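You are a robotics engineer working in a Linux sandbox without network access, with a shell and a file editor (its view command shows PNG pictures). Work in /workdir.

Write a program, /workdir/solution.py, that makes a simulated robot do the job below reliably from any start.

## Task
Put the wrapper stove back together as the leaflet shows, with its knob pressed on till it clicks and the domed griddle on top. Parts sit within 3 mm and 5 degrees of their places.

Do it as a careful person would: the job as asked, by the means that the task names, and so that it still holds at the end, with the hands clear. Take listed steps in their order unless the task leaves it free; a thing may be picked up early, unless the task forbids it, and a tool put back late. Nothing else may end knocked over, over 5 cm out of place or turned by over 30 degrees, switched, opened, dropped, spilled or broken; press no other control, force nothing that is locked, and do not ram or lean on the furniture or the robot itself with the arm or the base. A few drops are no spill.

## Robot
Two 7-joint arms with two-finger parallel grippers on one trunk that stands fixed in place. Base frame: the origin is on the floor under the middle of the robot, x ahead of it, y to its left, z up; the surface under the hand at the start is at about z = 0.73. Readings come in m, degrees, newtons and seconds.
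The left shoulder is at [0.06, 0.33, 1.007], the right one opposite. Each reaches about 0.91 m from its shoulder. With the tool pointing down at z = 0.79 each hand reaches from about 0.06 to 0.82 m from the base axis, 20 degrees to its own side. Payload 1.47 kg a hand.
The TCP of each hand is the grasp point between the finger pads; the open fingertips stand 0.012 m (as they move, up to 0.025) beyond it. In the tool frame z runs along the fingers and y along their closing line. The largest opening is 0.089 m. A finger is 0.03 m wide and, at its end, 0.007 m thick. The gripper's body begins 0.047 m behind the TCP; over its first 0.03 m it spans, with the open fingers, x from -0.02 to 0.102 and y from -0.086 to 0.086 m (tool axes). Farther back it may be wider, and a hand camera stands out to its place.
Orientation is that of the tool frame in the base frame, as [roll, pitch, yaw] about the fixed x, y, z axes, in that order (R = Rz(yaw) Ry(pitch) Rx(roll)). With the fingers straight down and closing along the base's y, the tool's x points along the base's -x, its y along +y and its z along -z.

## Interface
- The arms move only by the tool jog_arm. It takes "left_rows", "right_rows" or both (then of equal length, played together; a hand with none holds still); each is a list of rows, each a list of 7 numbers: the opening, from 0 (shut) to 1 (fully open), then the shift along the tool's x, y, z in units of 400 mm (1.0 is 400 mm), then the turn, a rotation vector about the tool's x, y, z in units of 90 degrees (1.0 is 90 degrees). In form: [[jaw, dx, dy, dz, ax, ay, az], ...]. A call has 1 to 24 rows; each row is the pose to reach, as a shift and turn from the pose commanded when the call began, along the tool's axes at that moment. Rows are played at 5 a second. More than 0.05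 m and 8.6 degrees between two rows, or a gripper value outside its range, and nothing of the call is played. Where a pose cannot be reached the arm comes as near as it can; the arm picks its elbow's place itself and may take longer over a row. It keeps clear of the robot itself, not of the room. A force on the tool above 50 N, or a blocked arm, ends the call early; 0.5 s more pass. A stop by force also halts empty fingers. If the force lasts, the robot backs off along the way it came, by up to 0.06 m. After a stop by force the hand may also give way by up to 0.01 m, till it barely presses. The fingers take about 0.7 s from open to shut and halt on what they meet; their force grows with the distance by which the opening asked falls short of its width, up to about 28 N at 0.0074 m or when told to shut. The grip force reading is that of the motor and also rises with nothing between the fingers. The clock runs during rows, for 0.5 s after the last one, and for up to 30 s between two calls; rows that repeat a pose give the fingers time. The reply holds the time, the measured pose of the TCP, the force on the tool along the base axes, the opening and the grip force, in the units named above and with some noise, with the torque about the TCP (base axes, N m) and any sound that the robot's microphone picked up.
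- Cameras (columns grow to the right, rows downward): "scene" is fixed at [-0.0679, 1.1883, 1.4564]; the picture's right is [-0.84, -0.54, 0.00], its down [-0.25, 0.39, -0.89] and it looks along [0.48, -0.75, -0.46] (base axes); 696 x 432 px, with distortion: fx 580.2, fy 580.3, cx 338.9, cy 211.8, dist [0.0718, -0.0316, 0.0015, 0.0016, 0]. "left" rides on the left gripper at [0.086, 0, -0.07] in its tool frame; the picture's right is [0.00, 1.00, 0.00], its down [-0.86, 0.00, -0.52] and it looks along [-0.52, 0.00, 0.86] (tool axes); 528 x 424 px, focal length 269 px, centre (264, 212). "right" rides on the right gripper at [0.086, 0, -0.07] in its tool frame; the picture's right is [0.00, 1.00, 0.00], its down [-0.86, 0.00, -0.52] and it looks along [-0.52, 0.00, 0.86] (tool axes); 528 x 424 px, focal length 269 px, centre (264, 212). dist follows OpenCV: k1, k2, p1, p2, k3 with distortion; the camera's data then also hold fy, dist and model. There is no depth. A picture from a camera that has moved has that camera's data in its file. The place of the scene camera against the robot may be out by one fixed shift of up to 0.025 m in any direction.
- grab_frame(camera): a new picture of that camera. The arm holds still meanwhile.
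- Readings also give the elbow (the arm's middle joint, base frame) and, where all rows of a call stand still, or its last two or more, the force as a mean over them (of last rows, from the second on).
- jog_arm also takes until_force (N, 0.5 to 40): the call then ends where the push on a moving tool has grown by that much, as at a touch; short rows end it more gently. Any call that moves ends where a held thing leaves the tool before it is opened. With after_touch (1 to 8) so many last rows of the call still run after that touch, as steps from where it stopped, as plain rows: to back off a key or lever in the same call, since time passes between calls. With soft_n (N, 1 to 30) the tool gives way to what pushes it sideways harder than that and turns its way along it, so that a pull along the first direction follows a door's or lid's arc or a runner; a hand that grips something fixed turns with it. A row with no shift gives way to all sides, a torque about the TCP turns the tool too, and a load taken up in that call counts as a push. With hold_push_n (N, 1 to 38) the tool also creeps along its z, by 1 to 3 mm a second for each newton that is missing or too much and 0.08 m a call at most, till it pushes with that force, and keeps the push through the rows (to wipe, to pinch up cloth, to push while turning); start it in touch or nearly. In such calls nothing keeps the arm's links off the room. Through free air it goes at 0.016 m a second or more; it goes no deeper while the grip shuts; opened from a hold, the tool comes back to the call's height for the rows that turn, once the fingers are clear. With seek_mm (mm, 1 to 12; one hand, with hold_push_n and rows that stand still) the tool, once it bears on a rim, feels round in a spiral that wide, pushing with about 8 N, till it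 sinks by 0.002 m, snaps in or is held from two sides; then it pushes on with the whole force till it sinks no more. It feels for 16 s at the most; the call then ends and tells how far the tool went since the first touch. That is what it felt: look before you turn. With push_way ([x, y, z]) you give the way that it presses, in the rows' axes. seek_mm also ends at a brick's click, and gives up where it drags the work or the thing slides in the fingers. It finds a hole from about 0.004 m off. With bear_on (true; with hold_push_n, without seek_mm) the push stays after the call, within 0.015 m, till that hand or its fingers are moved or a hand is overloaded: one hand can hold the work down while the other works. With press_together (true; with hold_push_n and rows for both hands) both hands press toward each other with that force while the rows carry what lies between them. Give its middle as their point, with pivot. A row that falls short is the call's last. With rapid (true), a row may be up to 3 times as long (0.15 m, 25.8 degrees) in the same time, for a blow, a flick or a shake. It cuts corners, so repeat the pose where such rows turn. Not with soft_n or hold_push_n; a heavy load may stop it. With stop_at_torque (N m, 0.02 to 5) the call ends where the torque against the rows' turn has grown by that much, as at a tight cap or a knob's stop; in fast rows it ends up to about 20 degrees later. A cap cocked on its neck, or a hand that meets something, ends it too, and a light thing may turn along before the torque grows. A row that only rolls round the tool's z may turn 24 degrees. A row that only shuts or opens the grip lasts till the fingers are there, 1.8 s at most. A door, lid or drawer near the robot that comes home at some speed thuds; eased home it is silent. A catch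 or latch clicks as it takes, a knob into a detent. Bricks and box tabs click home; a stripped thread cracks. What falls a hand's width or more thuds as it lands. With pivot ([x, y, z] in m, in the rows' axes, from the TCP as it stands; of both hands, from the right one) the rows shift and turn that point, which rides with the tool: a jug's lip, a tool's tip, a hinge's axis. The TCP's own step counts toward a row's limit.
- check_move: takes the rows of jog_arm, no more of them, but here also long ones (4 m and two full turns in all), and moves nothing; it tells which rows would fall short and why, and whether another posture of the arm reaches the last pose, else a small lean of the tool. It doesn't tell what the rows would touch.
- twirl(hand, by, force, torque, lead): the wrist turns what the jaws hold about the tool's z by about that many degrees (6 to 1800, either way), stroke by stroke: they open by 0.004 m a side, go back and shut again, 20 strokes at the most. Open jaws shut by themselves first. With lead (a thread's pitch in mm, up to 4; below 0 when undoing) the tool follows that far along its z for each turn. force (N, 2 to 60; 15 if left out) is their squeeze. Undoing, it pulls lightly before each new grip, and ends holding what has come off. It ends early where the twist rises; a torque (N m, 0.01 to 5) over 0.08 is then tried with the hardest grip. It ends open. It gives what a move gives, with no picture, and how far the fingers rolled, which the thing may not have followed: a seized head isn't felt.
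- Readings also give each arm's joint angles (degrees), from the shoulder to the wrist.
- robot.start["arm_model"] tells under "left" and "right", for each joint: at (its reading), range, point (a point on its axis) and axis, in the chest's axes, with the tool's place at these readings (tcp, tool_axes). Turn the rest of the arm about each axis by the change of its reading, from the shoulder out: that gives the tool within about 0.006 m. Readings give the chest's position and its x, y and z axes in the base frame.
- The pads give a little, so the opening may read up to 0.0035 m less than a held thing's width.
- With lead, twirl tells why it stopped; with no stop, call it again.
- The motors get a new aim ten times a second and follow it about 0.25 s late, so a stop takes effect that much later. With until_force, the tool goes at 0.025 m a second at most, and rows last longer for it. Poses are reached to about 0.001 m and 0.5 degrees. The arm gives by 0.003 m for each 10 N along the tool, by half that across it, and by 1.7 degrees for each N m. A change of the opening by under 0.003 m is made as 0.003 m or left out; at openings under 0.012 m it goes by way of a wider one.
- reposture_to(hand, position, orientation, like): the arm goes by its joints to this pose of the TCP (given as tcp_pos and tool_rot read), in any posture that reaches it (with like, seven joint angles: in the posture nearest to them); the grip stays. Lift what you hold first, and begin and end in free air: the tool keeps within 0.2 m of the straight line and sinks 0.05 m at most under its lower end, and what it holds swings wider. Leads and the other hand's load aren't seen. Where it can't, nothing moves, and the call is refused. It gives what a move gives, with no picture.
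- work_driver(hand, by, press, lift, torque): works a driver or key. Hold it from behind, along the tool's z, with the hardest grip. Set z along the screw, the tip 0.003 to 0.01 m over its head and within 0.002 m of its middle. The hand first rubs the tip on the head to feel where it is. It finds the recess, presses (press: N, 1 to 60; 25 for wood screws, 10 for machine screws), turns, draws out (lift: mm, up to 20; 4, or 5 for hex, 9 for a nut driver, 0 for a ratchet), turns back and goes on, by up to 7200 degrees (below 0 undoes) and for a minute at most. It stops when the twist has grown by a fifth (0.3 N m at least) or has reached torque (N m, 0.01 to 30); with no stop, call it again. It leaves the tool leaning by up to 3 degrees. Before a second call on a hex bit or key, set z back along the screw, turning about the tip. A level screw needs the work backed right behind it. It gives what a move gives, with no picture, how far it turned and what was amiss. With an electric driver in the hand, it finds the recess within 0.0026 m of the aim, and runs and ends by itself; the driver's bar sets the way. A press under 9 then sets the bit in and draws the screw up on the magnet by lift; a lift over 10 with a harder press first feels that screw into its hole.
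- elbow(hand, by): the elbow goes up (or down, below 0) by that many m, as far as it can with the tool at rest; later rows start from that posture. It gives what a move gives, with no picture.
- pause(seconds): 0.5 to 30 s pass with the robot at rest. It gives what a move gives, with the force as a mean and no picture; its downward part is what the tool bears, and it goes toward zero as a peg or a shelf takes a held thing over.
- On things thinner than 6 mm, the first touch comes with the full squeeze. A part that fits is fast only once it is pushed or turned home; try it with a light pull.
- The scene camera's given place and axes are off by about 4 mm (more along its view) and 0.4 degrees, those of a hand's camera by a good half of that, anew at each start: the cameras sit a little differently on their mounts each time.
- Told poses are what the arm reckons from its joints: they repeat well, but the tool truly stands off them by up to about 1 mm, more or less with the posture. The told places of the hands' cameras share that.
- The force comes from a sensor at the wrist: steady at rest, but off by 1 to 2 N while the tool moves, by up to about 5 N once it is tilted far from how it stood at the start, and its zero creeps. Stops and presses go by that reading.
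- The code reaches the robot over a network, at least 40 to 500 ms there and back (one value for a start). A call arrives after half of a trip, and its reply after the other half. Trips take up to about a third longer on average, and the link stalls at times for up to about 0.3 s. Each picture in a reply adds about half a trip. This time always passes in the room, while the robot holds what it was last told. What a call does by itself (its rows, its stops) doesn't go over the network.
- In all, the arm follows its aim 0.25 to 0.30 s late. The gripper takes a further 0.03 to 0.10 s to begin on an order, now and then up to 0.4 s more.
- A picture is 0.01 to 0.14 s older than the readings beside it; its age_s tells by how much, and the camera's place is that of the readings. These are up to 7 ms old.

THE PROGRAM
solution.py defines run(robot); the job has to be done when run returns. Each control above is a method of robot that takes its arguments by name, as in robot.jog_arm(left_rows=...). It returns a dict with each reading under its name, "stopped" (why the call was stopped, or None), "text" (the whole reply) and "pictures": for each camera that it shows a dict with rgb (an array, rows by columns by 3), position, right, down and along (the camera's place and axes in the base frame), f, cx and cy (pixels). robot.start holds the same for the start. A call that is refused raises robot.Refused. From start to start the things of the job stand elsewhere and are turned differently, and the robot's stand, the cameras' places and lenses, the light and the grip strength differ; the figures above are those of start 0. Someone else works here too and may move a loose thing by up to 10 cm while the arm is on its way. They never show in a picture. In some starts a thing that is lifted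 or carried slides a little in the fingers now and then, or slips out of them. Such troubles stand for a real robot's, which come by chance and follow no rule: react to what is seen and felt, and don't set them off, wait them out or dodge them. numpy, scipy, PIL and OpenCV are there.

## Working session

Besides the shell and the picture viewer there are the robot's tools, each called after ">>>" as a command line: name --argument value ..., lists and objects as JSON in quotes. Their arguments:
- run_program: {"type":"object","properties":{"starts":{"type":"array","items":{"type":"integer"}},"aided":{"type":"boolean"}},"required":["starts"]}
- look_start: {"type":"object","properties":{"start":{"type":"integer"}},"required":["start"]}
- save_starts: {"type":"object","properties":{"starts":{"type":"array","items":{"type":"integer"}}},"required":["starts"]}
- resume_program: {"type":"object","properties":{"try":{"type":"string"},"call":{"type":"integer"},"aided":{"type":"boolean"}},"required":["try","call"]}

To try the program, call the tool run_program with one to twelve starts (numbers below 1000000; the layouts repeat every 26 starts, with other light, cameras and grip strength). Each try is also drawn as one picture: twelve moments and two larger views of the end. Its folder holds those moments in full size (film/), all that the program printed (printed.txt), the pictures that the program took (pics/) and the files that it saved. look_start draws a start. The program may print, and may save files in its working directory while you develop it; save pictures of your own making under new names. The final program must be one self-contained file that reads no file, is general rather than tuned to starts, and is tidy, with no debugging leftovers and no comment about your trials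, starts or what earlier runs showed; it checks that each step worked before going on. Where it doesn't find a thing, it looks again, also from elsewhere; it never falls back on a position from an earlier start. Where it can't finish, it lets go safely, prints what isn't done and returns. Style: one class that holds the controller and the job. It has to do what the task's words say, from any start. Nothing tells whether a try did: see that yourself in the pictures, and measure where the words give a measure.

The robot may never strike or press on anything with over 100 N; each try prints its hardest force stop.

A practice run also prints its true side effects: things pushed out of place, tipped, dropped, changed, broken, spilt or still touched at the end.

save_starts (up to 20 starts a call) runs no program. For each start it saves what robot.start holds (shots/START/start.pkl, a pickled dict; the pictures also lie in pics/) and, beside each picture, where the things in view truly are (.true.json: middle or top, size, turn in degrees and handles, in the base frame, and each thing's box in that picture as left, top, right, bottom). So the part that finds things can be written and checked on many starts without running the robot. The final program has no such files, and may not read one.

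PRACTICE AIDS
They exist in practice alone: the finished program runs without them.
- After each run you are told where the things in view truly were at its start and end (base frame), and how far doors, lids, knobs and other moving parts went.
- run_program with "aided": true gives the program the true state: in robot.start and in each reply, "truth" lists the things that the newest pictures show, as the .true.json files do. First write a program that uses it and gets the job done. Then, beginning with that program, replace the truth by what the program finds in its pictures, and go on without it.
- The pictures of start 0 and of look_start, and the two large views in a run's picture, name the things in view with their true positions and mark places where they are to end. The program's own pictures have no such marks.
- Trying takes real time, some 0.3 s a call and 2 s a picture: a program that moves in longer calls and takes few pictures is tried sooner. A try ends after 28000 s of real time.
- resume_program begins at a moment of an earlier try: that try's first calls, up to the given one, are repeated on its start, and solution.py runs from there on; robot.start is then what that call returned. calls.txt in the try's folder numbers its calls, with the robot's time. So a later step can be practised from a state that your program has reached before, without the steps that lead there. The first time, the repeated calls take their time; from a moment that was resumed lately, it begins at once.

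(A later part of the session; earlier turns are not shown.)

```bash
cd /workdir && cat dev/src/c_motion.py dev/src/e_plan.py
```

```text
class StoveAssembler:
    """Controls the robot and does the job."""

    def __init__(self, robot):
        self.robot = robot
        self.state = robot.start
        self.opening = {hand: FULL_OPENING for hand in HANDS}
        self.mount = {hand: inv(self.tool(hand)) @ self.told_camera(robot.start['pictures'][hand]) for hand in HANDS}
        self.skins = {name: skin(model, 0.012 if name == FURNITURE else 0.005) for name, model in MODELS.items()}
        self.radius = {name: norm(points[:, :2], axis=1).max() for name, points in self.skins.items()}
        self.foot = {name: MODELS[name][0]['outline'][:, 0].max() for name in ORDER}
        self.where = {}
        self.views = {name: [] for name in ORDER}
        self.mounted = []
        self.handled = set()
        self.held = None
        self.clicked = False
        self.random = np.random.default_rng(0)

    # ------------------------------------------------------------------------------ moving

    def tool(self, hand):
        T = pose(*self.state[hand + '_tcp_pos'])
        T[:3, :3] = Rotation.from_euler('xyz', self.state[hand + '_tool_rot'], degrees=True).as_matrix()
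        return T

    def jog(self, hand, moves, **options):
        """Plays moves given from the present pose; tells whether all of them ran."""
        scale = np.repeat([0.4, np.pi / 2], 3)
        rows = [[self.opening[hand] / FULL_OPENING, *(untwist(move) / scale).tolist()] for move in moves]
        self.state = self.robot.jog_arm(**{hand + '_rows': rows}, **options)
        return not self.state['stopped']

    def set_opening(self, hand, opening):
        self.opening[hand] = float(np.clip(opening, 0, FULL_OPENING))
        self.jog(hand, [np.eye(4)] * 4)

    def glide(self, hand, waypoints, step=0.035, **options):
        """Goes through the tool poses in straight lines; tells whether it got to the end."""
        path = [self.tool(hand)]
        for waypoint in waypoints:
            move = untwist(inv(path[-1]) @ waypoint)
            count = int(max(norm(move[:3]) / step, np.degrees(norm(move[3:])) / 7.5)) + 1
            path += list(path[-1] @ twist(np.outer(np.arange(1, count + 1) / count, move)))
        path = np.array(path[1:] + path[-1:])
        for stretch in np.split(path, range(22, len(path), 22)):
            finished = self.jog(hand, inv(self.tool(hand)) @ stretch, **options)
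            if not finished or norm((self.tool(hand) - stretch[-1])[:3, 3]) > 0.008:
                return False
        return True

    def move(self, hand, waypoints, step=0.035):
        if not self.glide(hand, waypoints, step):
            raise RuntimeError(f'the {hand} arm was held up: {self.state["stopped"] or "it fell short"}')

    def reposture(self, hand, goal):
        """Goes to a pose in free air by the joints, into the elbow-up posture."""
        angles = Rotation.from_matrix(goal[:3, :3]).as_euler('xyz', degrees=True)
        self.state = self.robot.reposture_to(hand=hand, position=goal[:3, 3].tolist(), orientation=angles.tolist(),
                                             like=arm_joints(hand, goal)[0].tolist())

    def obstacles(self, without=None):
        return np.vstack([np.zeros((1, 3))] + [placed(T, self.skins[name]) for name, T in self.where.items()
                                               if name != without])

    def floor(self, points):
        """The height of the board, or of the table beside it, under the points."""
        on_board = np.abs(placed(inv(self.where[FURNITURE]), points) - BOARD_MIDDLE)[:, :2] < BOARD_HALF + 0.002
        return np.where(on_board.all(1), BOARD_TOP, TABLE_TOP)

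    @staticmethod
    def cells(points):
        """The cells of a relief map under the points."""
        index = np.clip((points[..., :2] + 1.5) / 0.005, 0, 599).astype(int)
        return index[..., 0], index[..., 1]

    def relief(self, without=None, margin=0.015):
        """A map of the heights that a moving hand and its load have to stay above."""
        points = self.obstacles(without)
        heights = np.full((600, 600), BOARD_TOP + 0.075, np.float32)
        np.maximum.at(heights, self.cells(points), points[:, 2])
        size = 2 * round(margin / 0.005) + 1
        return cv2.dilate(heights, cv2.getStructuringElement(cv2.MORPH_ELLIPSE, (size, size))) + 0.012

    def sunk(self, relief, poses, body):
        """How far a body (points) at each of the poses has to rise to clear the relief."""
        points = placed(poses, body)
        return (relief[self.cells(points)] - points[..., 2]).max(-1)

    def route(self, hand, start, end, relief, body, anchor):
        """Waypoints that rise, cross above the relief and come down, or None if the arm can't.

        `anchor`, a point in the tool frame, goes straight unless something stands in the way.
        """
        side = 1 if hand == 'left' else -1
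        wrist_turn = side * np.diff(arm_joints(hand, np.array([start, end]))[0][:, 6])[0]
        turn = heading(end) - heading(start)
        turn += 360 * np.round((wrist_turn - turn) / 360)
        lean = untwist(inv(start) @ pose(yaw=-turn) @ end) * [0, 0, 0, 1, 1, 1]
        first, last = placed(start, anchor[None])[0], placed(end, anchor[None])[0]
        count = int(max(norm(last - first) / 0.03, abs(turn) / 7, np.degrees(norm(lean)) / 7)) + 2
        share = np.linspace(0, 1, count)
        straight = twist(np.outer(share, [0, 0, 0, 0, 0, np.radians(turn)])) @ start @ twist(np.outer(share, lean))
        straight[:, :3, 3] = first + np.outer(share, last - first) - straight[:, :3, :3] @ anchor
        best = (np.inf, None)
        for bow in np.array([(0, 0), (-5, 0), (0, -5), (5, 0), (-10, 0), (-7, -7), (-10, -14)]) * [0.01, 0.01 * side]:
            path = straight.copy()
            path[:, :2, 3] += np.outer(np.sin(np.pi * share).clip(0) ** 0.5, bow)
            for _ in range(3):
                level = (path[:, 2, 3] + self.sunk(relief, path, body)).max()
                path[:, 2, 3] = np.maximum(path[:, 2, 3], level)
                short = (0.016 - arm_joints(hand, path)[1]).clip(0, 0.03)
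                path[:, :2, 3] += unit(SHOULDER[hand][:2] - path[:, :2, 3]) * short[:, None]
            cost = path[:, 2, 3].mean() + 0.3 * norm(bow)
            angles, spare = arm_joints(hand, path)
            if (cost < best[0] and spare.min() > 0.01 and np.abs(np.diff(angles[:, 6])).max() < 40
                    and elbow_swing(hand, angles).max() < 24 and self.sunk(relief, path, body).max() < 0.004):
                best = (cost, [*path, end])
        return best[1]

    def way(self, hand, start, end, opening, name=None, grip=None, margin=0.015):
        """The route for the empty hand, or for the hand with a part in the given grip; `opening` is in mm."""
        body, anchor = hand_skin(opening * MM), np.zeros(3)
        if name is not None:
            body, anchor = np.r_[body, placed(inv(grip), self.skins[name][::3])], inv(grip)[:3, 3]
        return self.route(hand, start, end, self.relief(name, margin), body, anchor)

    def travel(self, hand, goal, name=None, grip=None):
        """Takes the hand, and the part that it holds, to a pose by a way above everything."""
        trip = hand, self.tool(hand), goal, round(self.state[hand + '_grip_width'] / MM), name, grip
        path = self.way(*trip) or self.way(*trip, margin=0.005)
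        if path is None:
            raise RuntimeError(f'the {hand} hand finds no free way')
        self.move(hand, path, 0.045 if name is None else 0.025)
        if name is None and abs(self.state[hand + '_joint angles'][2]) > 22:
            self.reposture(hand, goal)

    def parked(self, hand):
        return norm(self.tool(hand)[:3, 3] - RESTING[hand][:3, 3]) < 0.02

    def park(self, hand):
        if not self.parked(hand):
            self.travel(hand, READY[hand])
            self.reposture(hand, RESTING[hand])

    def call_on(self, hand):
        """Leaves the room over the table to one hand."""
        self.park(OTHER[hand])
        if self.parked(hand):
            self.reposture(hand, READY[hand])

    def viewpoint(self, hand, target, distance, yaw):
        """A tool pose, turned as near to `yaw` as suits the arm, that shows the target above the fingers; or None."""
        yaws, pitches = (grid.ravel() for grid in np.meshgrid(np.arange(-180, 180, 15), np.arange(-20, 31, 10)))
        aim = placed(self.mount[hand], distance * unit(np.array([[0, -0.22, 1]])))[0]
        tools = np.array([tool_down(yaw + turn, pitch) for turn, pitch in zip(yaws, pitches)])
        tools[:, :3, 3] = target - tools[:, :3, :3] @ aim
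        rise = self.sunk(self.relief(), tools, hand_skin(FULL_OPENING)).clip(0) + 0.01
        tools[:, 2, 3] += rise
        cost = strain(hand, tools) + np.abs(yaws) / 60 + (pitches / 30) ** 2 + rise / 0.05
        return tools[cost.argmin()] if np.isfinite(cost.min()) else None

    @staticmethod
    def told_camera(picture):
        T = pose(*picture['position'])
        T[:3, :3] = Rotation.from_matrix(np.c_[picture['right'], picture['down'], picture['along']]).as_matrix()
        return T

    # ------------------------------------------------------------------------------ planning

    def seats(self, name, turns=None):
        """The poses that count as a part's place on the stove, or the place with other turns."""
        x, y, z, yaw = SEATS[name]
        return np.array([self.where[STOVE] @ pose(x * MM, y * MM, z * MM, yaw + turn)
                         for turn in turns or SYMMETRY[name]])

    def stops(self, name):
        """Poses where a part can be put down to take it anew: free spots of the board, or the pan support."""
        if name == GRIDDLE:
            return self.seats(name, ANY_TURN)
        others = self.obstacles(name)[:, :2]
        spots = [self.where[FURNITURE] @ pose(x, side * y)
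                 for x, y, side in product((-0.16, -0.09), (0.2, 0.26, 0.32), (-1, 1))]
        return np.array([spot @ pose(yaw=yaw) for spot in spots for yaw in range(0, 360, 30)
                         if norm(others - spot[:2, 3], axis=1).min() > self.radius[name] + 0.03
                         and self.floor(placed(spot, self.skins[name])).min() == BOARD_TOP]).reshape(-1, 4, 4)

    @staticmethod
    def grips(name):
        """The tool poses, in a part's frame, that hold it, and what speaks against each."""
        width, _, radius, height, overhang, bearings = GRIPS[name]
        grips, costs = [], []
        for bearing, side, pitch in product(bearings, (-90, 90), (0, -8, 8, -15, 15, -22, 22)):
            shift = 0 if radius else 6 * np.sign(pitch)
            lift = (overhang - abs(shift)) * abs(np.sin(np.radians(pitch)))
            grips.append(pose(yaw=bearing) @ pose(radius * MM, 0, (height + lift) * MM) @ tool_down(side, pitch)
                         @ pose(-shift * MM, 0, -fingertip(width * MM)))
            eye_hidden = name == HEAD and grips[-1][0, 0] > 0.3
            costs.append((pitch / 15) ** 2 + 2 * eye_hidden)
        return np.array(grips), np.array(costs)

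    @staticmethod
    def efforts(poses, grips):
        """How awkward it is to come down on poses with grips, by hand, pose and grip; and the wrist's roll there."""
        tools = poses[:, None] @ grips
        slant = 5 * np.abs(tools[..., 2, 1])
        return (np.array([strain(hand, tools) + strain(hand, pose(z=HOVER) @ tools) + slant for hand in HANDS]),
                np.array([arm_joints(hand, tools)[0][..., 6] for hand in HANDS]))

    def crowding(self, tool, opening, points, leeway=0.0):
        """How close a hand that comes down to a pose gets to the points; infinite if it may touch them or the floor."""
        boxes = hand_boxes(opening)
        tips = placed(tool, np.array([corner for box in boxes[:2] for corner in product(*box.T)]))
        if (tips[:, 2] - self.floor(tips)).min() < -leeway:
            return np.inf
        points = points[norm(points[:, :2] - tool[:2, 3], axis=1) < 0.22]
        local = placed(inv(tool), np.vstack([points - [0, 0, rise] for rise in (0, 0.015, 0.03)]))
        local = local[((local > boxes.min((0, 1)) - 0.02) & (local < boxes.max((0, 1)) + 0.02)).all(1)]
        gap = min(norm(local - local.clip(*box), axis=1).min(initial=0.02) - 0.005 * (k > 3) for k, box in enumerate(boxes))
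        return 0.006 / (gap + leeway) if gap + leeway > 0.002 else np.inf

    def above(self, name, goal):
        """The pose over a goal from which a part is lowered into it."""
        rise = self.sunk(self.relief(name), goal, self.skins[name])
        return pose(z=np.clip(rise, 0.02, 0.06)) @ goal

    def best_move(self, name, start, goals, onward, whim):
        """The cheapest way to carry a part to one of the goals: cost, hand, grip and goal; or None."""
        (grips, costs), (width, opening) = self.grips(name), GRIPS[name][:2]
        (taking, first_roll), (leaving, last_roll) = self.efforts(start[None], grips), self.efforts(goals, grips)
        costs = (costs + whim * self.random.random(len(grips)) + taking + leaving + np.reshape(onward, (-1, 1))
                 + np.abs(last_roll - first_roll) / 200)
        points, known, options = self.obstacles(name), {}, []
        for h, k, g in zip(*np.unravel_index(costs.argsort(axis=None)[:np.isfinite(costs).sum()], costs.shape)):
            cost = costs[h, k, g]
            for tool in (start @ grips[g], goals[k] @ grips[g]):
                key = (tool.round(3) + 0).tobytes()
                if key not in known and np.isfinite(cost):
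                    known[key] = self.crowding(tool, opening * MM, points)
                cost += known.get(key, 0)
            if np.isfinite(cost):
                options.append((cost, HANDS[h], grips[g], goals[k]))
            if len(options) >= 150:
                break
        for cost, hand, grip, goal in sorted(options, key=lambda option: option[0])[:25]:
            hover = pose(z=HOVER) @ start @ grip
            if (self.way(hand, hover, self.above(name, goal) @ grip, width, name, grip)
                    and self.way(hand, READY[hand], hover, opening)):
                return cost, hand, grip, goal
        return None

    def prospects(self, name, places, detour=np.inf):
        """How awkward it would be to take a part on from places to its seat; a change of grip costs `detour`."""
        grips, costs = self.grips(name)
        seating = self.efforts(self.seats(name), grips)[0].min(1, keepdims=True)
        return (self.efforts(places, grips)[0] + costs + np.minimum(seating, seating.min() + detour)).min((0, 2))

    def plan(self, name, start, whim=0):
        """The next move for a part: to its seat or, where no one grip serves for both ends, to a stop."""
        move = self.best_move(name, start, self.seats(name), 0, whim)
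        stops = self.stops(name) if move is None else []
        if len(stops):
            move = self.best_move(name, start, stops, self.prospects(name, stops), whim)
        return move

    def plan_drag(self):
        """How to slide the griddle round by its handle till it can be carried: hand, grip and its path; or None."""
        start, points, options = self.where[GRIDDLE], self.obstacles(GRIDDLE), []
        pitches = np.tile([0, -15, 15, -30, 30], 2)
        grips = np.array([pose(0.126, 0, (9 + 15 * abs(np.sin(np.radians(pitch)))) * MM) @ tool_down(side, pitch)
                          @ pose(z=-fingertip(0.022)) for side, pitch in zip(np.repeat([0, 180], 5), pitches)])
        place = (inv(self.where[FURNITURE]) @ start)[:3, 3]
        spots = placed(self.where[FURNITURE], np.array([[-0.04, 0.3, 0], [-0.1, 0.37, 0]]) * [1, np.sign(place[1]), 1])
        pulls = [np.zeros(2)] + [(spot - start[:3, 3])[:2] * share for spot in spots for share in (0.5, 1)
                                 if start[2, 3] > TABLE_TOP + 0.002]
        handle, nearby = self.skins[GRIDDLE][self.skins[GRIDDLE][:, 0] > 0.11][::7], cKDTree(points)
        room = min(0.02, nearby.query(placed(start, handle))[0].min() - 0.002)
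        for turn, pull in product(range(-180, 181, 30), pulls):
            path = np.array([pose(*start[:2, 3] + pull * min(2 * share, 1), BOARD_TOP, heading(start) + turn * share)
                             for share in np.linspace(0, 1, 13)])
            if nearby.query(placed(path, handle))[0].min() > room:
                costs = (self.efforts(path, grips)[0].max(1) + (pitches / 25) ** 2 + abs(turn) / 60 + 8 * norm(pull)
                         + self.prospects(GRIDDLE, path[-1:], 3)[0])
                options += [(costs[h, g], HANDS[h], grips[g], path) for h, g in np.argwhere(np.isfinite(costs))]
        for _, hand, grip, path in sorted(options, key=lambda option: option[0])[:60]:
            if (all(np.isfinite(self.crowding(pose(z=0.004) @ T @ grip, 0.045, points)) for T in path[::2])
                    and all(self.way(hand, READY[hand], pose(z=HOVER) @ T @ grip, 45) for T in path[[0, -1]])
                    and self.plan(GRIDDLE, path[-1])):
                return hand, grip, path
        return None
```

```bash
cd /workdir && cat dev/src/d_see.py
```

```text
    def take(self, hand):
        picture = self.robot.grab_frame(camera=hand)['pictures'][hand]
        return self.prepare(picture, hand, self.tool(hand), self.state[hand + '_grip_width'])

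    def prepare(self, picture, hand, tool, opening):
        """A picture with what the matching needs: the part free of fingers, colours and edge directions."""
        rgb = cv2.GaussianBlur(picture['rgb'].astype(np.float32), (0, 0), 0.6)
        view = dict(hand=hand, tool=tool, rgb=rgb, f=picture['f'], light=255 * (rgb / 255) ** 1.5,
                    centre=np.array([picture['cx'], picture['cy']]) - 0.5)
        free = np.zeros(rgb.shape[:2], np.uint8)
        free[1:-20, 1:-1] = 1
        for box in hand_boxes(opening)[:7]:
            points = placed(inv(self.mount[hand]), np.array(list(product(*box.T))))
            cv2.fillConvexPoly(free, cv2.convexHull(self.pixels(view, points).astype(np.int32)), 0)
        view['free'] = cv2.erode(free, np.ones((7, 7), np.uint8)) > 0
        white = np.percentile(rgb[view['free']], 85, axis=0).astype(np.float32)
        view['hsv'] = cv2.cvtColor(rgb / white, cv2.COLOR_RGB2HSV)
        view['hsv'][..., 0] = (view['hsv'][..., 0] + 30) % 360 - 30
        view['fine'] = self.edge_flow(rgb)
        view['coarse'] = cv2.GaussianBlur(view['fine'], (0, 0), 1.6)
        return view

    @staticmethod
    def edge_flow(rgb):
        """The direction of the edge at each pixel as a doubled angle's cosine and sine; short where it is faint."""
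        gx, gy = (cv2.Sobel(rgb, cv2.CV_32F, k, 1 - k) / 8 for k in (1, 0))
        energy = (gx ** 2 + gy ** 2).sum(2) + (2 + 0.02 * rgb.mean(2)) ** 2
        return np.dstack([(gx ** 2 - gy ** 2).sum(2), 2 * (gx * gy).sum(2)]) / energy[..., None]

    def camera(self, view):
        return view['tool'] @ self.mount[view['hand']]

    @staticmethod
    def pixels(view, points):
        """Where points, given in the camera's frame, lie in the picture."""
        return (points[..., :2] / points[..., 2:].clip(0.005) * view['f'] + view['centre']).clip(-3000, 3000)

    @staticmethod
    def lookup(image, uv):
        column, row = np.moveaxis(np.round(uv).astype(int), -1, 0)
        return image[row.clip(0, image.shape[0] - 1), column.clip(0, image.shape[1] - 1)]

    def project(self, view, poses, points, tangents):
        """Pixels of a thing's edge points at the pose(s), and the edges' normals in the picture."""
        to_camera = inv(self.camera(view)) @ poses
        uv = self.pixels(view, placed(to_camera, points))
        along = unit(self.pixels(view, placed(to_camera, points + 1e-4 * tangents)) - uv)
        return uv, along[..., ::-1] * [-1, 1]

    def in_sight(self, name, T, view, points):
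        """Which points of a thing are in the picture and hidden neither by itself nor by other things."""
        eye, world = self.camera(view)[:3, 3], placed(T, points)
        seen = self.lookup(view['free'], self.pixels(view, placed(inv(self.camera(view)), world)))
        for other, at in {**self.where, name: T}.items():
            near = norm(at[:2, 3] - T[:2, 3]) < self.radius[other] + self.radius[name] + 0.05
            if other == name or (near and other in LOOKS and name != FINGERS):
                seen[seen] = ~hidden(MODELS[other], placed(inv(at), world[seen]), placed(inv(at), eye[None])[0])
        return seen

    def visible_edges(self, name, T, view):
        sharp, points, tangents = edges(MODELS[name], (inv(T) @ self.camera(view))[:3, 3])
        seen = self.in_sight(name, T, view, sharp)
        return points[seen], tangents[seen]

    def agreement(self, view, level, uv, normal):
        """How well the picture's edges run along the model's at each point, from -1 to 1."""
        flow, nx, ny = self.lookup(view[level], uv), normal[..., 0], normal[..., 1]
        return (flow[..., 0] * (nx ** 2 - ny ** 2) + flow[..., 1] * 2 * nx * ny) * self.lookup(view['free'], uv)

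    def edge_score(self, name, T, views):
        values = [self.agreement(view, 'fine', *self.project(view, T, *self.visible_edges(name, T, view)))
                  for view in views]
        return np.concatenate(values).sum() / (sum(map(len, values)) + 8)

    def colour_match(self, name, view, uv):
        low, high = np.array(LOOKS[name][2:]).T
        hsv = self.lookup(view['hsv'], uv)
        return ((hsv >= low) & (hsv <= high)).all(-1) & self.lookup(view['free'], uv)

    def colour_score(self, name, T, views):
        """The share of a thing's visible surface that has its colour."""
        points = self.skins[name][::max(1, len(self.skins[name]) // 600)]
        points = points + 0.3 * MM * unit(points - points.mean(0))
        matches = [self.colour_match(name, view, self.pixels(view, placed(
            inv(self.camera(view)) @ T, points[self.in_sight(name, T, view, points)]))) for view in views]
        return np.concatenate(matches).sum() / (sum(map(len, matches)) + 2)

    def edge_offsets(self, name, T, view, scale):
        """For each edge point: how its pixel moves with the pose, the way to the picture's edge, a weight."""
        points, tangents = self.visible_edges(name, T, view)
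        if len(points) < 4:
            return np.zeros((0, 6)), np.zeros(0), np.zeros(0)
        uv, normal = self.project(view, T, points, tangents)
        across = np.arange(-int(3 * scale) - 1, int(3 * scale) + 1.1, 0.5)
        spots = uv[:, None] + normal[:, None] * across[:, None]
        along = normal[:, None, ::-1] * [-1, 1]
        profile = sum(cv2.remap(view['light'], (spots + k * along).astype(np.float32), None, cv2.INTER_CUBIC,
                                borderMode=cv2.BORDER_REPLICATE) for k in (-1, 0, 1)) / 3
        slope = np.sqrt(((profile[:, 2:] - profile[:, :-2]) ** 2).mean(-1))
        before, here, after = slope[:, :-2], slope[:, 1:-1], slope[:, 2:]
        strength = np.where((here > before) & (here >= after) & (here > 2.5), here, 0)
        offset = across[2:-2] + (0.25 * (before - after) / np.minimum(before - 2 * here + after, -1e-6)).clip(-1, 1)
        best = np.arange(len(uv)), (np.sqrt(strength) * np.exp(-0.5 * (offset / scale) ** 2)).argmax(1)
        nudged = inv(self.camera(view)) @ T @ twist(1e-5 * np.eye(6))
        motion = dot(self.pixels(view, placed(nudged, points)) - uv, normal).T / 1e-5
        return motion, offset[best], np.sqrt(np.minimum(strength[best] / 15, 1)) * min(1, 150 / len(uv))

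    def refine(self, name, T, views, deviation, prior=None, scales=(3, 2, 1.4, 1, 1)):
        """Draws a pose onto the pictures' edges, held to `prior` by `deviation`; also gives its information."""
        prior, stiffness = T if prior is None else prior, inv(deviation @ deviation.T)
        for scale in scales:
            motion, offset, weight = map(np.concatenate, zip(*(self.edge_offsets(name, T, v, scale) for v in views)))
            step = np.zeros(6)
            for _ in range(6):
                weighted = motion.T * weight / (1 + ((offset - motion @ step) / (0.5 * scale)) ** 2)
                information = weighted @ motion + stiffness
                step = np.linalg.solve(information, weighted @ offset - stiffness @ untwist(inv(prior) @ T))
            T = T @ twist(step)
        return T, information

    def promise(self, name, guesses, views, eyes_only=False):
        """A rough edge score for each of many poses that lie near the first."""
        total, count = np.zeros(len(guesses)), 8
        for view in views:
            points, tangents = self.visible_edges(name, guesses[0], view)
            chosen = np.arange(0, len(points), len(points) // 120 + 1)
            if eyes_only:
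                chosen = (norm(points[:, :2], axis=1) > self.foot[name] + 0.002) & (points[:, 2] < 0.012)
            uv, normal = self.project(view, guesses, points[chosen], tangents[chosen])
            total += self.agreement(view, 'coarse', uv, normal).sum(-1)
            count += uv.shape[1]
        return total / count

    def best_fit(self, name, guesses, views, deviation, keep=4, trust=0.015):
        """The best pose and its score, from the first guess, which leads by `trust`, and the most promising others."""
        promise = self.promise(name, guesses, views)
        marks = placed(guesses, self.radius[name] * np.r_[np.eye(3), np.zeros((1, 3))])
        chosen = [0]
        while len(chosen) <= keep:
            promise[norm(marks - marks[chosen[-1]], axis=-1).max(-1) < 0.003] = -np.inf
            chosen.append(promise.argmax())
        fits = [self.refine(name, guesses[k], views, deviation)[0] for k in dict.fromkeys(chosen)]
        scores = [self.edge_score(name, T, views) for T in fits]
        best = np.argmax(np.add(scores, trust * (np.arange(len(fits)) == 0)))
        return fits[best], scores[best]

    def jostled(self, deviation, count=800):
        """Small random moves, the first of them none."""
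        return twist(np.r_[np.zeros((1, 6)), self.random.normal(size=(count, 6))] @ deviation.T)

    def spot(self, name, views, middle, reach, level, count):
        """The places within `reach` (x, y) of `middle` that look most like the thing standing at `level`."""
        cell, height = 2 * MM, LOOKS[name][0] * MM
        centred = [solid for solid in MODELS[name] if solid['round'] and not solid['frame'][:2, 3].any()]
        outline = np.vstack([solid['outline'] for solid in centred])
        radii = outline[(np.abs(outline[:, 1] - height) < 5.5 * MM) & (outline[:, 0] > 0), 0]
        size = int(radii.max() / cell) + 4
        u, v = np.meshgrid(*[np.arange(-size, size + 1) * cell] * 2)
        r, angle = np.hypot(u, v), np.arctan2(v, u)
        rims = np.exp(-(np.abs(r[..., None] - radii).min(-1) / (2 * MM)) ** 2)
        face = (r <= radii.max()) & (r >= outline[:, 0].min() - MM)
        x, y = np.meshgrid(*(np.arange(c - d - size * cell, c + d + size * cell, cell) for c, d in zip(middle, reach)))
        plane = np.dstack([x, y, np.full_like(x, level + height)])

        def gather(image, kernel, total):
            return cv2.filter2D(image.astype(np.float32), -1, kernel / total.sum(), borderType=cv2.BORDER_CONSTANT)

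        likeness, seen = 0, 0.6
        for view in views:
            camera = self.camera(view)
            uv = self.pixels(view, placed(inv(camera), plane))
            weight = self.lookup(view['free'], uv) * (unit(camera[:3, 3] - plane)[..., 2] - 0.55).clip(0, 0.3) / 0.3
            flow = self.edge_flow(cv2.remap(view['rgb'], uv.astype(np.float32), None, cv2.INTER_LINEAR))
            likeness += (gather(flow[..., 0] * weight, rims * np.cos(2 * angle), rims)
                         + gather(flow[..., 1] * weight, rims * np.sin(2 * angle), rims)
                         + 0.5 * gather(self.colour_match(name, view, uv) * weight, face, face))
            seen += gather(weight, rims, rims)
        likeness = (likeness / seen)[size:-size, size:-size]
        x, y = x[size:-size, size:-size], y[size:-size, size:-size]
        for other, T in self.where.items():
            if other != name and other in ORDER and abs(T[2, 3] - level) < 0.015 and level < BOARD_TOP + 0.015:
                likeness[np.hypot(x - T[0, 3], y - T[1, 3]) < 0.025] = -1
        places = []
        for _ in range(count):
            best = np.unravel_index(likeness.argmax(), x.shape)
            places.append(pose(x[best], y[best], level))
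            likeness[np.hypot(x - x[best], y - y[best]) < 0.015] = -1
        return places

    def best_turn(self, name, place, views, eyes_only=False):
        """A thing turned about its axis to where it, or only its eyes, fit the pictures best."""
        if SYMMETRY[name] is ANY_TURN:
            return place
        fans = np.array([[place @ pose(yaw=yaw + turn) for turn in (0, -15, -10, -5, 5, 10)]
                         for yaw in range(0, 360 // len(SYMMETRY[name]), 30)])
        promise = np.array([self.promise(name, fan, views, eyes_only) for fan in fans])
        return fans[np.unravel_index(promise.argmax(), promise.shape)]

    def evidence(self, name, T, view, score):
        """A mean edge score weighed by the number of edge points, to compare poses that show more or fewer."""
        return score * np.sqrt(len(self.visible_edges(name, T, view)[0]))

    def best_lean(self, name, place, view):
        """A part leant over and shifted to where it fits a picture best; a small one may lie any way up."""
        steps = np.arange(-12, 13, 2) * MM
        shifts = np.array([pose(x, y) for x, y in sorted(product(steps, steps), key=norm)])
        heart, k = pose(z=min(LOOKS[name][0] * MM, self.skins[name][:, 2].mean())), np.arange(110)
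        leans = 2 * np.arcsin(np.minimum(np.sqrt(k) * 2.3 * MM / max(self.foot[name], 0.024), 1))
        turns = twist(np.c_[np.zeros((len(k), 3)), leans * np.cos(2.4 * k), leans * np.sin(2.4 * k), 0 * k])
        guesses = []
        for fan in shifts @ (place @ heart @ turns @ inv(heart))[:, None]:
            promise = self.promise(name, fan, [view])
            guesses.append((self.evidence(name, fan[0], view, promise.max()), fan[[promise.argmax()]]))
        fits = [self.best_fit(name, guess, [view], spread(6, 10, 10, 3), 0)
                for _, guess in sorted(guesses, key=lambda guess: guess[0])[-16:]]
        return max(fits, key=lambda fit: self.evidence(name, fit[0], view, fit[1]))[0]

    def settle(self, name, guess, views, keep):
        """The best pose of a thing near a guess, and its score. A pose in which it could rest is preferred."""
        small = self.radius[name] < 0.045
        lean = 0.3 if name == STOVE else min(12, 0.35 / self.radius[name])
        turn = 0.01 if SYMMETRY[name] is ANY_TURN else 3
        heart, freedom = pose(z=LOOKS[name][0] * MM), spread(6, 6, 1.5 * lean, 2 * turn)
        free, score = self.best_fit(name, guess @ self.jostled(spread(2.5, 3, lean, turn, heart)), views, freedom, keep)
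        if name in EYED:
            turned, turned_score = self.best_fit(name, self.best_turn(name, free, views, True)[None], views, freedom, 0)
            if turned_score > score + 0.02:
                free, score = turned, turned_score
        mounted = name == STOVE or free[2, 3] > BOARD_TOP + 0.05
        best = (score - (0.15 if small else 0.08 if mounted else 0.04), free, score)
        middle = (free @ heart)[:3, 3]
        sight = middle - self.camera(views[-1])[:3, 3]

        def on_sight(T):
            """The place on the line of sight where the thing stands as high as it does at T."""
            return middle + sight * ((T @ heart)[2, 3] - middle[2]) / sight[2]

        for bed in self.beds(name, pose(*(middle if mounted else on_sight(pose(z=BOARD_TOP))), heading(free))):
            if abs((bed @ heart)[2, 3] - middle[2]) < 0.015:
                bed = pose(*on_sight(bed) - (bed @ heart)[:3, 3]) @ bed
                T, score = self.best_fit(name, bed @ self.jostled(spread(2, 0, 0, turn / 3), 200), views,
                                         spread(6, 0.3, 0.1, 2 * turn), 2)
                best = max(best, (score, T, score), key=lambda option: option[0])
        return best[1:]

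    def beds(self, name, T):
        """The poses near T in which a thing could rest.

        It may lie flat on its seat, on the board or on the table, or lean from the board's edge.
        """
        def flat(level):
            return pose(*T[:2, 3], level, heading(T))

        if name == STOVE:
            return [flat(BOARD_TOP)]
        seat, board, foot = self.seats(name)[0], self.where[FURNITURE], self.foot[name]
        if norm(seat[:2, 3] - T[:2, 3]) < 0.008:
            return [flat(seat[2, 3])]
        place = (inv(board) @ T)[:3, 3] - BOARD_MIDDLE
        side = (np.abs(place[:2]) - BOARD_HALF).argmax()
        beyond = abs(place[side]) - BOARD_HALF[side]
        beds = []
        if beyond < (0.035 if name == GRIDDLE else 0.0025):
            beds.append(flat(BOARD_TOP))
        if beyond > foot - 0.008:
            beds.append(flat(TABLE_TOP))
        if -0.0025 < beyond < foot + 0.005 and foot < 0.03:
            slopes, height = np.radians(np.arange(5, 36, 0.5)), LOOKS[name][0] * MM
            overhangs = (BOARD_TOP - TABLE_TOP) / np.tan(slopes) - foot * np.cos(slopes) + height * np.sin(slopes)
            slope = slopes[np.abs(overhangs - beyond).argmin()]
            hinge = np.cross([0, 0, 1], board[:3, side]) * np.sign(place[side])
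            beds.append(twist([*T[:2, 3], TABLE_TOP + foot * np.sin(slope), *hinge * slope]) @ pose(yaw=heading(T)))
        return beds

    def search(self, name, views, middle, reach, level=BOARD_TOP, tumbled=False):
        """The score and the pose of a thing that the pictures show in this area; 0 and None if they don't."""
        best = (0.0, None)
        for place in self.spot(name, views, middle, reach, level, 3):
            near = sorted(views, key=lambda view: self.view_cost(view, place[:3, 3]))[:3]
            if tumbled:
                place = self.best_lean(name, self.best_turn(name, place, near[:1]), near[0])
            T, edge = self.settle(name, self.best_turn(name, place, near), near, 1)
            colour = self.colour_score(name, T, near)
            if edge > LOOKS[name][1] + 0.15 * tumbled and colour > 0.2 and (name == STOVE or not self.buried(name, T)):
                best = max(best, (edge + 0.3 * colour, T), key=lambda option: option[0])
        return best

    def buried(self, name, T):
        """Whether a part would reach into the stove or the table."""
        points, corners = placed(inv(self.where[STOVE]) @ T, self.skins[name]), skin(MODELS[STOVE][:1], 1)
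        inside = (points[:, :2] > corners.min(0)[:2] + 0.008).all(1) & (points < corners.max(0) - 0.008).all(1)
        return inside.any() or points[:, 2].min() < TABLE_TOP - BOARD_TOP - 0.008

    def view_cost(self, view, point):
        """Low for a picture that shows the point from near and steeply."""
        camera = self.camera(view)
        shown = self.lookup(view['free'], self.pixels(view, placed(inv(camera), point + circle(0.03, 0, 8))))
        return norm(camera[:3, 3] - point) ** 2 / (camera[2, 3] - point[2]) + (1 - shown.mean())

    def calibrate(self, hand, views):
        """Finds how a camera sits on its hand from the fingers and from the stove in several pictures."""
        mount, stove = self.mount[hand], self.where[STOVE]
        held = [dict(view, tool=np.eye(4), free=np.ones_like(view['free'])) for view in views]
        fingers, _ = self.best_fit(FINGERS, self.jostled(spread(1.8, 1.8, 0.2, 0.2)), held, spread(3, 3, 0.3, 0.3))
        sightings = [(None, *self.refine(FINGERS, fingers, held, spread(10, 10, 3, 3), scales=(1,)), 0.1)]
        for view in views:
            rough, score = self.best_fit(STOVE, stove @ self.jostled(spread(3, 3, 0.3, 0.5), 300), [view],
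                                         spread(6, 6, 1, 1), 1)
            if score > 0.35:
                sightings.append((view['tool'], *self.refine(STOVE, rough, [view], spread(10, 10, 3, 3), scales=(1,)), 0.5))
        weights = [np.linalg.cholesky(inv(inv(information) + spread(noise, noise, 0.1, 0.1) ** 2)).T
                   for _, _, information, noise in sightings]

        def misfit(x):
            true_stove, told = stove @ pose(x[0], x[1], 0, x[2]), mount @ twist(-x[3:]) @ inv(mount)
            errors = [weight @ untwist(inv(seen) @ (told if tool is None else tool @ told @ inv(tool) @ true_stove))
                      for (tool, seen, _, _), weight in zip(sightings, weights)]
            return np.r_[np.concatenate(errors), x[3:] / np.diag(spread(2, 2, 0.25, 0.25))]

        x = least_squares(misfit, np.zeros(9), loss='soft_l1', x_scale=MM).x
        self.mount[hand] = mount @ twist(x[3:])
        self.where[STOVE] = self.where[FURNITURE] = stove @ pose(x[0], x[1], 0, x[2])
```

```bash
cd /workdir && cat dev/src/f_look.py dev/src/g_job.py
```

```text
    # ------------------------------------------------------------------------------ looking

    def look_at(self, hand, point, distance, yaw):
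        """A picture of a point from this hand or, if it can't get there, from the other one."""
        for hand in (hand, OTHER[hand]):
            tool = self.viewpoint(hand, point, distance, yaw)
            if tool is not None:
                self.call_on(hand)
                self.travel(hand, tool)
                return self.take(hand)
        raise RuntimeError(f'no camera can be brought over {point.round(2)}')

    def find_stove(self):
        """Looks over the table till the stove shows; gives that picture."""
        self.reposture('left', RESTING['left'])
        for x, y, yaw in ((0.50, -0.10, 0), (0.55, -0.02, -30), (0.55, -0.25, 40)):
            self.reposture('right', pose(x, y, 1.12) @ tool_down(yaw))
            view = self.take('right')
            _, stove = self.search(STOVE, [view], (0.6, 0), (0.25, 0.35))
            if stove is not None:
                self.where[STOVE] = self.where[FURNITURE] = pose(*stove[:2, 3], BOARD_TOP, heading(stove))
                return view
        raise RuntimeError('the stove is not to be seen')

    def survey(self, names, views=()):
        """Looks over the stove and the board with both hands and finds the parts in the pictures."""
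        first, views = bool(views), list(views)
        for hand, side in (('left', 1), ('right', -1)):
            for offset, distance, yaw in (((0, 0, 0.066), 0.28, 30), ((-0.05, 0.33, 0), 0.42, 70),
                                          ((-0.04, 0.22, 0), 0.42, -90), ((0, 0, 0.066), 0.28, -75)):
                point = placed(self.where[STOVE], np.array([offset]) * [1, side, 1])[0]
                views.append(self.look_at(hand, point, distance, yaw * side + (0 if first else self.random.uniform(-40, 40))))
            if first:
                self.calibrate(hand, [view for view in views if view['hand'] == hand])
        for name in sorted(names, key=self.radius.get, reverse=True):
            self.seek(name, views, self.where[STOVE][:2, 3], (0.3, 0.65))

    def seek(self, name, views, middle, reach):
        """Searches the pictures for a part; tells whether it is found.

        Once it has been handled it may have fallen, so it is also sought on the stove and lying askew.
        """
        self.where.pop(name, None)
        areas = [(middle, reach, BOARD_TOP)]
        if name in self.handled:
            areas += [(self.where[STOVE][:2, 3], (0.13, 0.13), BOARD_TOP + z) for z in (0.069, 0.1, 0.132)]
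        finds = [self.search(name, views, *area) for area in areas]
        if name in self.handled and max(score for score, _ in finds) < 0.9:
            finds += [self.search(name, views, *area, tumbled=True) for area in areas]
        score, T = max(finds, key=lambda find: find[0])
        if score:
            self.where[name] = T
        return bool(score)

    def still_there(self, name, view):
        """Tells whether a new picture shows a part about where it was, and if so makes its pose more exact.

        The pictures before it count too, as long as they agree with it.
        """
        views, self.views[name] = self.views[name][-2:] + [view], []
        T, score = self.settle(name, self.where[name], [view], 2)
        if score < LOOKS[name][1] or self.colour_score(name, T, [view]) < 0.1:
            return False
        self.where[name], self.views[name] = T, [view]
        if len(views) > 1:
            T, _ = self.settle(name, T, views, 3)
            if self.edge_score(name, T, [view]) > score - 0.15:
                self.where[name], self.views[name] = T, views
        return True

    def inspect(self, name):
        """Measures a part in two close pictures from different sides, searching for it if it has gone."""
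        self.views[name] = []
        for _ in range(6):
            if name not in self.where:
                self.survey([part for part in ORDER[ORDER.index(name):]])
                continue
            middle = placed(self.where[name], self.skins[name]).mean(0)
            hand = min(HANDS, key=lambda h: norm(middle - SHOULDER[h]) + 0.15 * self.parked(h))
            yaw = heading(self.tool(hand))
            if self.views[name]:
                hand = self.views[name][-1]['hand']
                yaw = heading(self.tool(hand))
                roll = self.state[hand + '_joint angles'][6] * (1 if hand == 'left' else -1)
                yaw -= 90 * np.sign(roll)
            view = self.look_at(hand, middle, 0.17 + 0.8 * self.radius[name], yaw)
            if self.still_there(name, view):
                if len(self.views[name]) > 1:
                    return
            else:
                self.seek(name, [view], middle[:2], (0.14, 0.14))
        raise RuntimeError(f'the {name} is not to be found')

    def stove_in(self, views):
        """The stove's pose as near pictures show it; it shares their small errors with the parts in them."""
        return self.refine(STOVE, self.where[STOVE], views, spread(1, 0.5, 0.1, 0.15), scales=(2, 1.4, 1, 1))[0]

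    def follow_stove(self):
        """Looks at the stove anew; if it has been moved, the parts on it have gone along."""
        last, hand = self.where[STOVE], min(HANDS, key=self.parked)
        view = self.look_at(hand, last[:3, 3] + [0, 0, 0.066], 0.3, heading(self.tool(hand)))
        if self.edge_score(STOVE, self.stove_in([view]), [view]) < LOOKS[STOVE][1]:
            _, stove = self.search(STOVE, [view], last[:2, 3], (0.14, 0.14))
            for name in [STOVE, *self.mounted] if stove is not None else ():
                self.where[name] = pose(*stove[:2, 3], BOARD_TOP, heading(stove)) @ inv(last) @ self.where[name]

    def seated(self, name):
        """Whether a part, as last measured, sits in its place."""
        errors = inv(self.stove_in(self.views[name]) @ inv(self.where[STOVE]) @ self.seats(name)) @ self.where[name]
        error = errors[np.abs(heading(errors)).argmin()]
        turned = SYMMETRY[name] is not ANY_TURN and abs(heading(error)) > 3
        return (norm(error[:2, 3]) < 0.0027 and abs(error[2, 3]) < 0.0027 and not turned
                and self.radius[name] * np.sin(np.radians(tilt(error))) < 0.003 and (name != KNOB or self.clicked))

    # ------------------------------------------------------------------------------ handling

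    def lower(self, hand, goal, force, beyond=0.003):
        """Goes slowly down to a little beyond a tool pose or till it bears; gives how far above the pose it is."""
        self.glide(hand, [pose(z=-beyond) @ goal], 0.002, until_force=force)
        return self.tool(hand)[2, 3] - goal[2, 3]

    def rise(self, hand, height):
        self.move(hand, [pose(z=height) @ self.tool(hand)], 0.008)

    def holds(self, hand, width):
        return abs(self.state[hand + '_grip_width'] / MM - width) < 2.5

    def check_hold(self, name, hand):
        if not self.holds(hand, GRIPS[name][0]):
            raise RuntimeError(f'the {name} has slipped')

    def push(self, hand):
        return self.state[hand + '_contact_force'][2]

    def grasp(self, name, hand, grip, width, opening):
        """Comes down on a part, after a last look, and shuts the fingers on it."""
        self.call_on(hand)
        self.set_opening(hand, opening * MM)
        self.travel(hand, pose(z=HOVER) @ self.where[name] @ grip)
        last, view = self.where[name], self.take(hand)
        if not self.still_there(name, view):
            raise RuntimeError(f'the {name} has been moved')
        T, _ = self.refine(name, self.where[name], [view], spread(1.5, 0.2, 0.1, 0.5), scales=(1.4, 1))
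        if SYMMETRY[name] is ANY_TURN:
            T = T @ pose(yaw=heading(last) - heading(T))
        self.where[name] = T
        if np.isinf(self.crowding(T @ grip, opening * MM, self.obstacles(name), 0.002)):
            raise RuntimeError(f'the {name} needs another grip')
        self.move(hand, [pose(z=HOVER - 0.01) @ T @ grip], 0.01)
        self.glide(hand, [pose(z=0.012) @ T @ grip], 0.004, until_force=5)
        if self.state['stopped'] or self.lower(hand, T @ grip, 5, 0) > 0.0025:
            raise RuntimeError(f'the fingers met something on their way to the {name}')
        self.set_opening(hand, 0)
        if not self.holds(hand, width):
            raise RuntimeError(f'the fingers missed the {name}')

    def measure(self, name, hand, grip, doubt):
        """From one picture: the grip that the hand truly has on a part, and how the stove stands off its pose."""
        self.check_hold(name, hand)
        view, stove = self.take(hand), self.where[STOVE]
        guesses = view['tool'] @ inv(grip) @ self.jostled(spread((3, 0.2), 3, (0.5, 5), 4, grip))
        T, score = self.best_fit(name, guesses, [view], spread((1, 0.3), 0.7, (0.5, doubt), 4, grip), trust=0.06)
        if SYMMETRY[name] is ANY_TURN:
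            T = T @ pose(yaw=heading(inv(T) @ view['tool']) - heading(grip))
        self.where[name] = T
        if score < 0.8 * LOOKS[name][1]:
            raise RuntimeError(f'the {name} is askew in the fingers')
        seen = self.stove_in([view])
        if len(self.visible_edges(STOVE, seen, view)[0]) > 60 and self.edge_score(STOVE, seen, [view]) < 0.25:
            raise RuntimeError('the stove has been moved')
        return inv(T) @ view['tool'], seen @ inv(stove)

    def feel_in(self, name, hand, aim, beyond):
        """Lowers a held part to a tool pose on the stove; tells whether it got there.

        A part that is held round its middle and gets caught is pushed a little harder and then feels for the way in.
        """
        def caught():
            return self.holds(hand, GRIPS[name][0]) and self.tool(hand)[2, 3] > aim[2, 3] + 0.0035

        self.lower(hand, aim, 3, beyond)
        if caught() and GRIPS[name][2] == 0:
            self.lower(hand, aim, 5, beyond)
        if caught() and GRIPS[name][2] == 0:
            self.jog(hand, [np.eye(4)] * 2, hold_push_n=8, seek_mm=5, push_way=(-self.tool(hand)[2, :3]).tolist())
        return not caught()

    def press(self, hand, seat):
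        """Pushes the knob down in small steps till it clicks, then eases off; tells whether it is home."""
        step = pose(*-0.002 * self.tool(hand)[2, :3])
        for _ in range(16):
            if self.clicked or self.push(hand) > 32 or not self.holds(hand, GRIPS[KNOB][0]):
                break
            self.jog(hand, [step] * 2)
            self.clicked = 'snap' in self.state['text']
        self.clicked |= bool(self.push(hand) > 32 and self.tool(hand)[2, 3] < seat[2, 3] + 0.002)
        for _ in range(10):
            if self.push(hand) > 5:
                self.jog(hand, [inv(step)] * 2)
        return self.clicked

    def set_down(self, name, hand, aim, on_stove):
        """Lowers a held part to a tool pose; tells whether it got there without being caught on the way."""
        if name == GRIDDLE or not on_stove:
            return self.lower(hand, aim, 3) < 0.006
        if name == KNOB:
            return self.feel_in(name, hand, pose(z=0.005) @ aim, 0) and self.press(hand, aim)
        return self.feel_in(name, hand, aim, 0.003)

    def release(self, hand, opening):
        self.set_opening(hand, opening * MM)
        self.held = None
        self.rise(hand, HOVER)

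    def carry(self, name, hand, grip, goal):
        """Takes a part and puts it down at the goal, feeling round for the way in if it is caught."""
        width, opening = GRIPS[name][:2]
        self.grasp(name, hand, grip, width, opening)
        self.held = name, hand, grip, self.where[name]
        self.handled.add(name)
        doubt = 0.7 + 0.15 * tilt(self.where[name])
        self.rise(hand, HOVER)
        up = self.above(name, goal) @ inv(goal)
        self.travel(hand, up @ goal @ grip, name, grip)
        for x, y, _ in np.r_[np.zeros((2, 3)), circle(1.5 * MM, 0, 4)]:
            for _ in range(3):
                grip, shift = self.measure(name, hand, grip, doubt)
                self.held = name, hand, grip, self.held[3]
                aim = pose(x, y) @ shift @ goal @ grip
                if np.isinf(strain(hand, aim) + self.crowding(aim, width * MM, self.obstacles(name), 0.002)):
                    raise RuntimeError(f'the {name} has slid too far in the fingers')
                correction = untwist(inv(self.tool(hand)) @ up @ aim)
                self.move(hand, [up @ aim], 0.004)
                if norm(correction[:3]) < 0.005 and norm(correction[3:]) < np.radians(4):
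                    break
            arrived = self.set_down(name, hand, aim, goal[2, 3] > BOARD_TOP + 0.01)
            self.check_hold(name, hand)
            if arrived:
                self.where[name] = goal
                return self.release(hand, opening)
            self.move(hand, [up @ aim], 0.004)
        raise RuntimeError(f'the {name} does not go in')

    def drag(self, hand, grip, path):
        """Draws the griddle along a path by its handle, its pan sliding."""
        self.grasp(GRIDDLE, hand, grip, 21.8, 45)
        self.move(hand, pose(z=0.004) @ path @ grip, 0.01)
        self.lower(hand, path[-1] @ grip, 3, 0)
        self.where[GRIDDLE] = path[-1]
        self.release(hand, 45)

    def refuge(self, name, hand, grip, origin):
        """Where to put a part that can't go in: where it lay before or, if that was no good place, on a free spot."""
        if name == GRIDDLE:
            return origin
        places, points = np.r_[origin[None], self.stops(name)], self.obstacles(name)
        costs = strain(hand, places @ grip) + norm(places - origin, axis=(1, 2))
        costs += 10 * ((tilt(places) > 8) | (places[:, 2, 3] > BOARD_TOP + 0.01))
        for k in costs.argsort()[:12]:
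            if np.isfinite(costs[k] + self.crowding(places[k] @ grip, GRIPS[name][1] * MM, points, 0.006)):
                return places[k]
        return origin

    def let_go(self):
        """Puts down what is still held, opens the fingers and lifts the hands clear."""
        if self.held:
            (name, hand, grip, origin), self.held = self.held, None
            if self.state[hand + '_grip_width'] > 0.002:
                over = self.above(name, self.refuge(name, hand, grip, origin)) @ grip
                self.glide(hand, self.way(hand, self.tool(hand), over, GRIPS[name][0], name, grip, 0.005) or [], 0.025)
            T = self.tool(hand) @ inv(grip)
            if self.state[hand + '_grip_width'] > 0.002:
                T[2, 3] = TABLE_TOP + self.lower(hand, pose(z=TABLE_TOP - T[2, 3]) @ T @ grip, 3)
            else:
                points = self.obstacles(name)
                under = points[norm(points[:, :2] - T[:2, 3], axis=1) < 0.03, 2]
                T = pose(*T[:2, 3], min(under.max(initial=BOARD_TOP), T[2, 3]), heading(T))
            self.where[name] = T
        for hand in HANDS:
            if not self.parked(hand):
                self.set_opening(hand, self.state[hand + '_grip_width'] + 0.016)
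                self.glide(hand, [pose(z=HOVER) @ self.tool(hand)], 0.008)

    # ------------------------------------------------------------------------------ the job

    def advance(self, name, whim):
        """Makes the next move that brings a part nearer to its place."""
        move = self.plan(name, self.where[name], whim)
        if move:
            return self.carry(name, *move[1:])
        move = self.plan_drag() if name == GRIDDLE else None
        if move:
            return self.drag(*move)
        raise RuntimeError(f'the {name} lies where no hand can take it')

    def install(self, name):
        """Moves a part till it is seen to sit in its place, starting afresh whenever a step fails."""
        setbacks = 0
        for attempt in range(12):
            try:
                self.inspect(name)
                if self.seated(name):
                    return
                if attempt:
                    self.follow_stove()
                self.advance(name, setbacks)
            except (RuntimeError, self.robot.Refused) as setback:
                setbacks += 1
                if setbacks > 6:
                    raise
                print(f'Starting afresh: {setback}.')
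                self.let_go()
        raise RuntimeError(f'the {name} would not go into its place')

    def assemble(self):
        try:
            self.survey(ORDER, [self.find_stove()])
            for name in ORDER:
                self.install(name)
                self.mounted.append(name)
            print('The stove is put together.')
        except (RuntimeError, self.robot.Refused) as trouble:
            print(f'Giving up: {trouble}. Not in place: {", ".join(ORDER[len(self.mounted):])}.')
        try:
            self.let_go()
            for hand in HANDS:
                self.park(hand)
        except (RuntimeError, self.robot.Refused) as trouble:
            print(f'The hands could not be taken back: {trouble}.')


def run(robot):
    StoveAssembler(robot).assemble()
```

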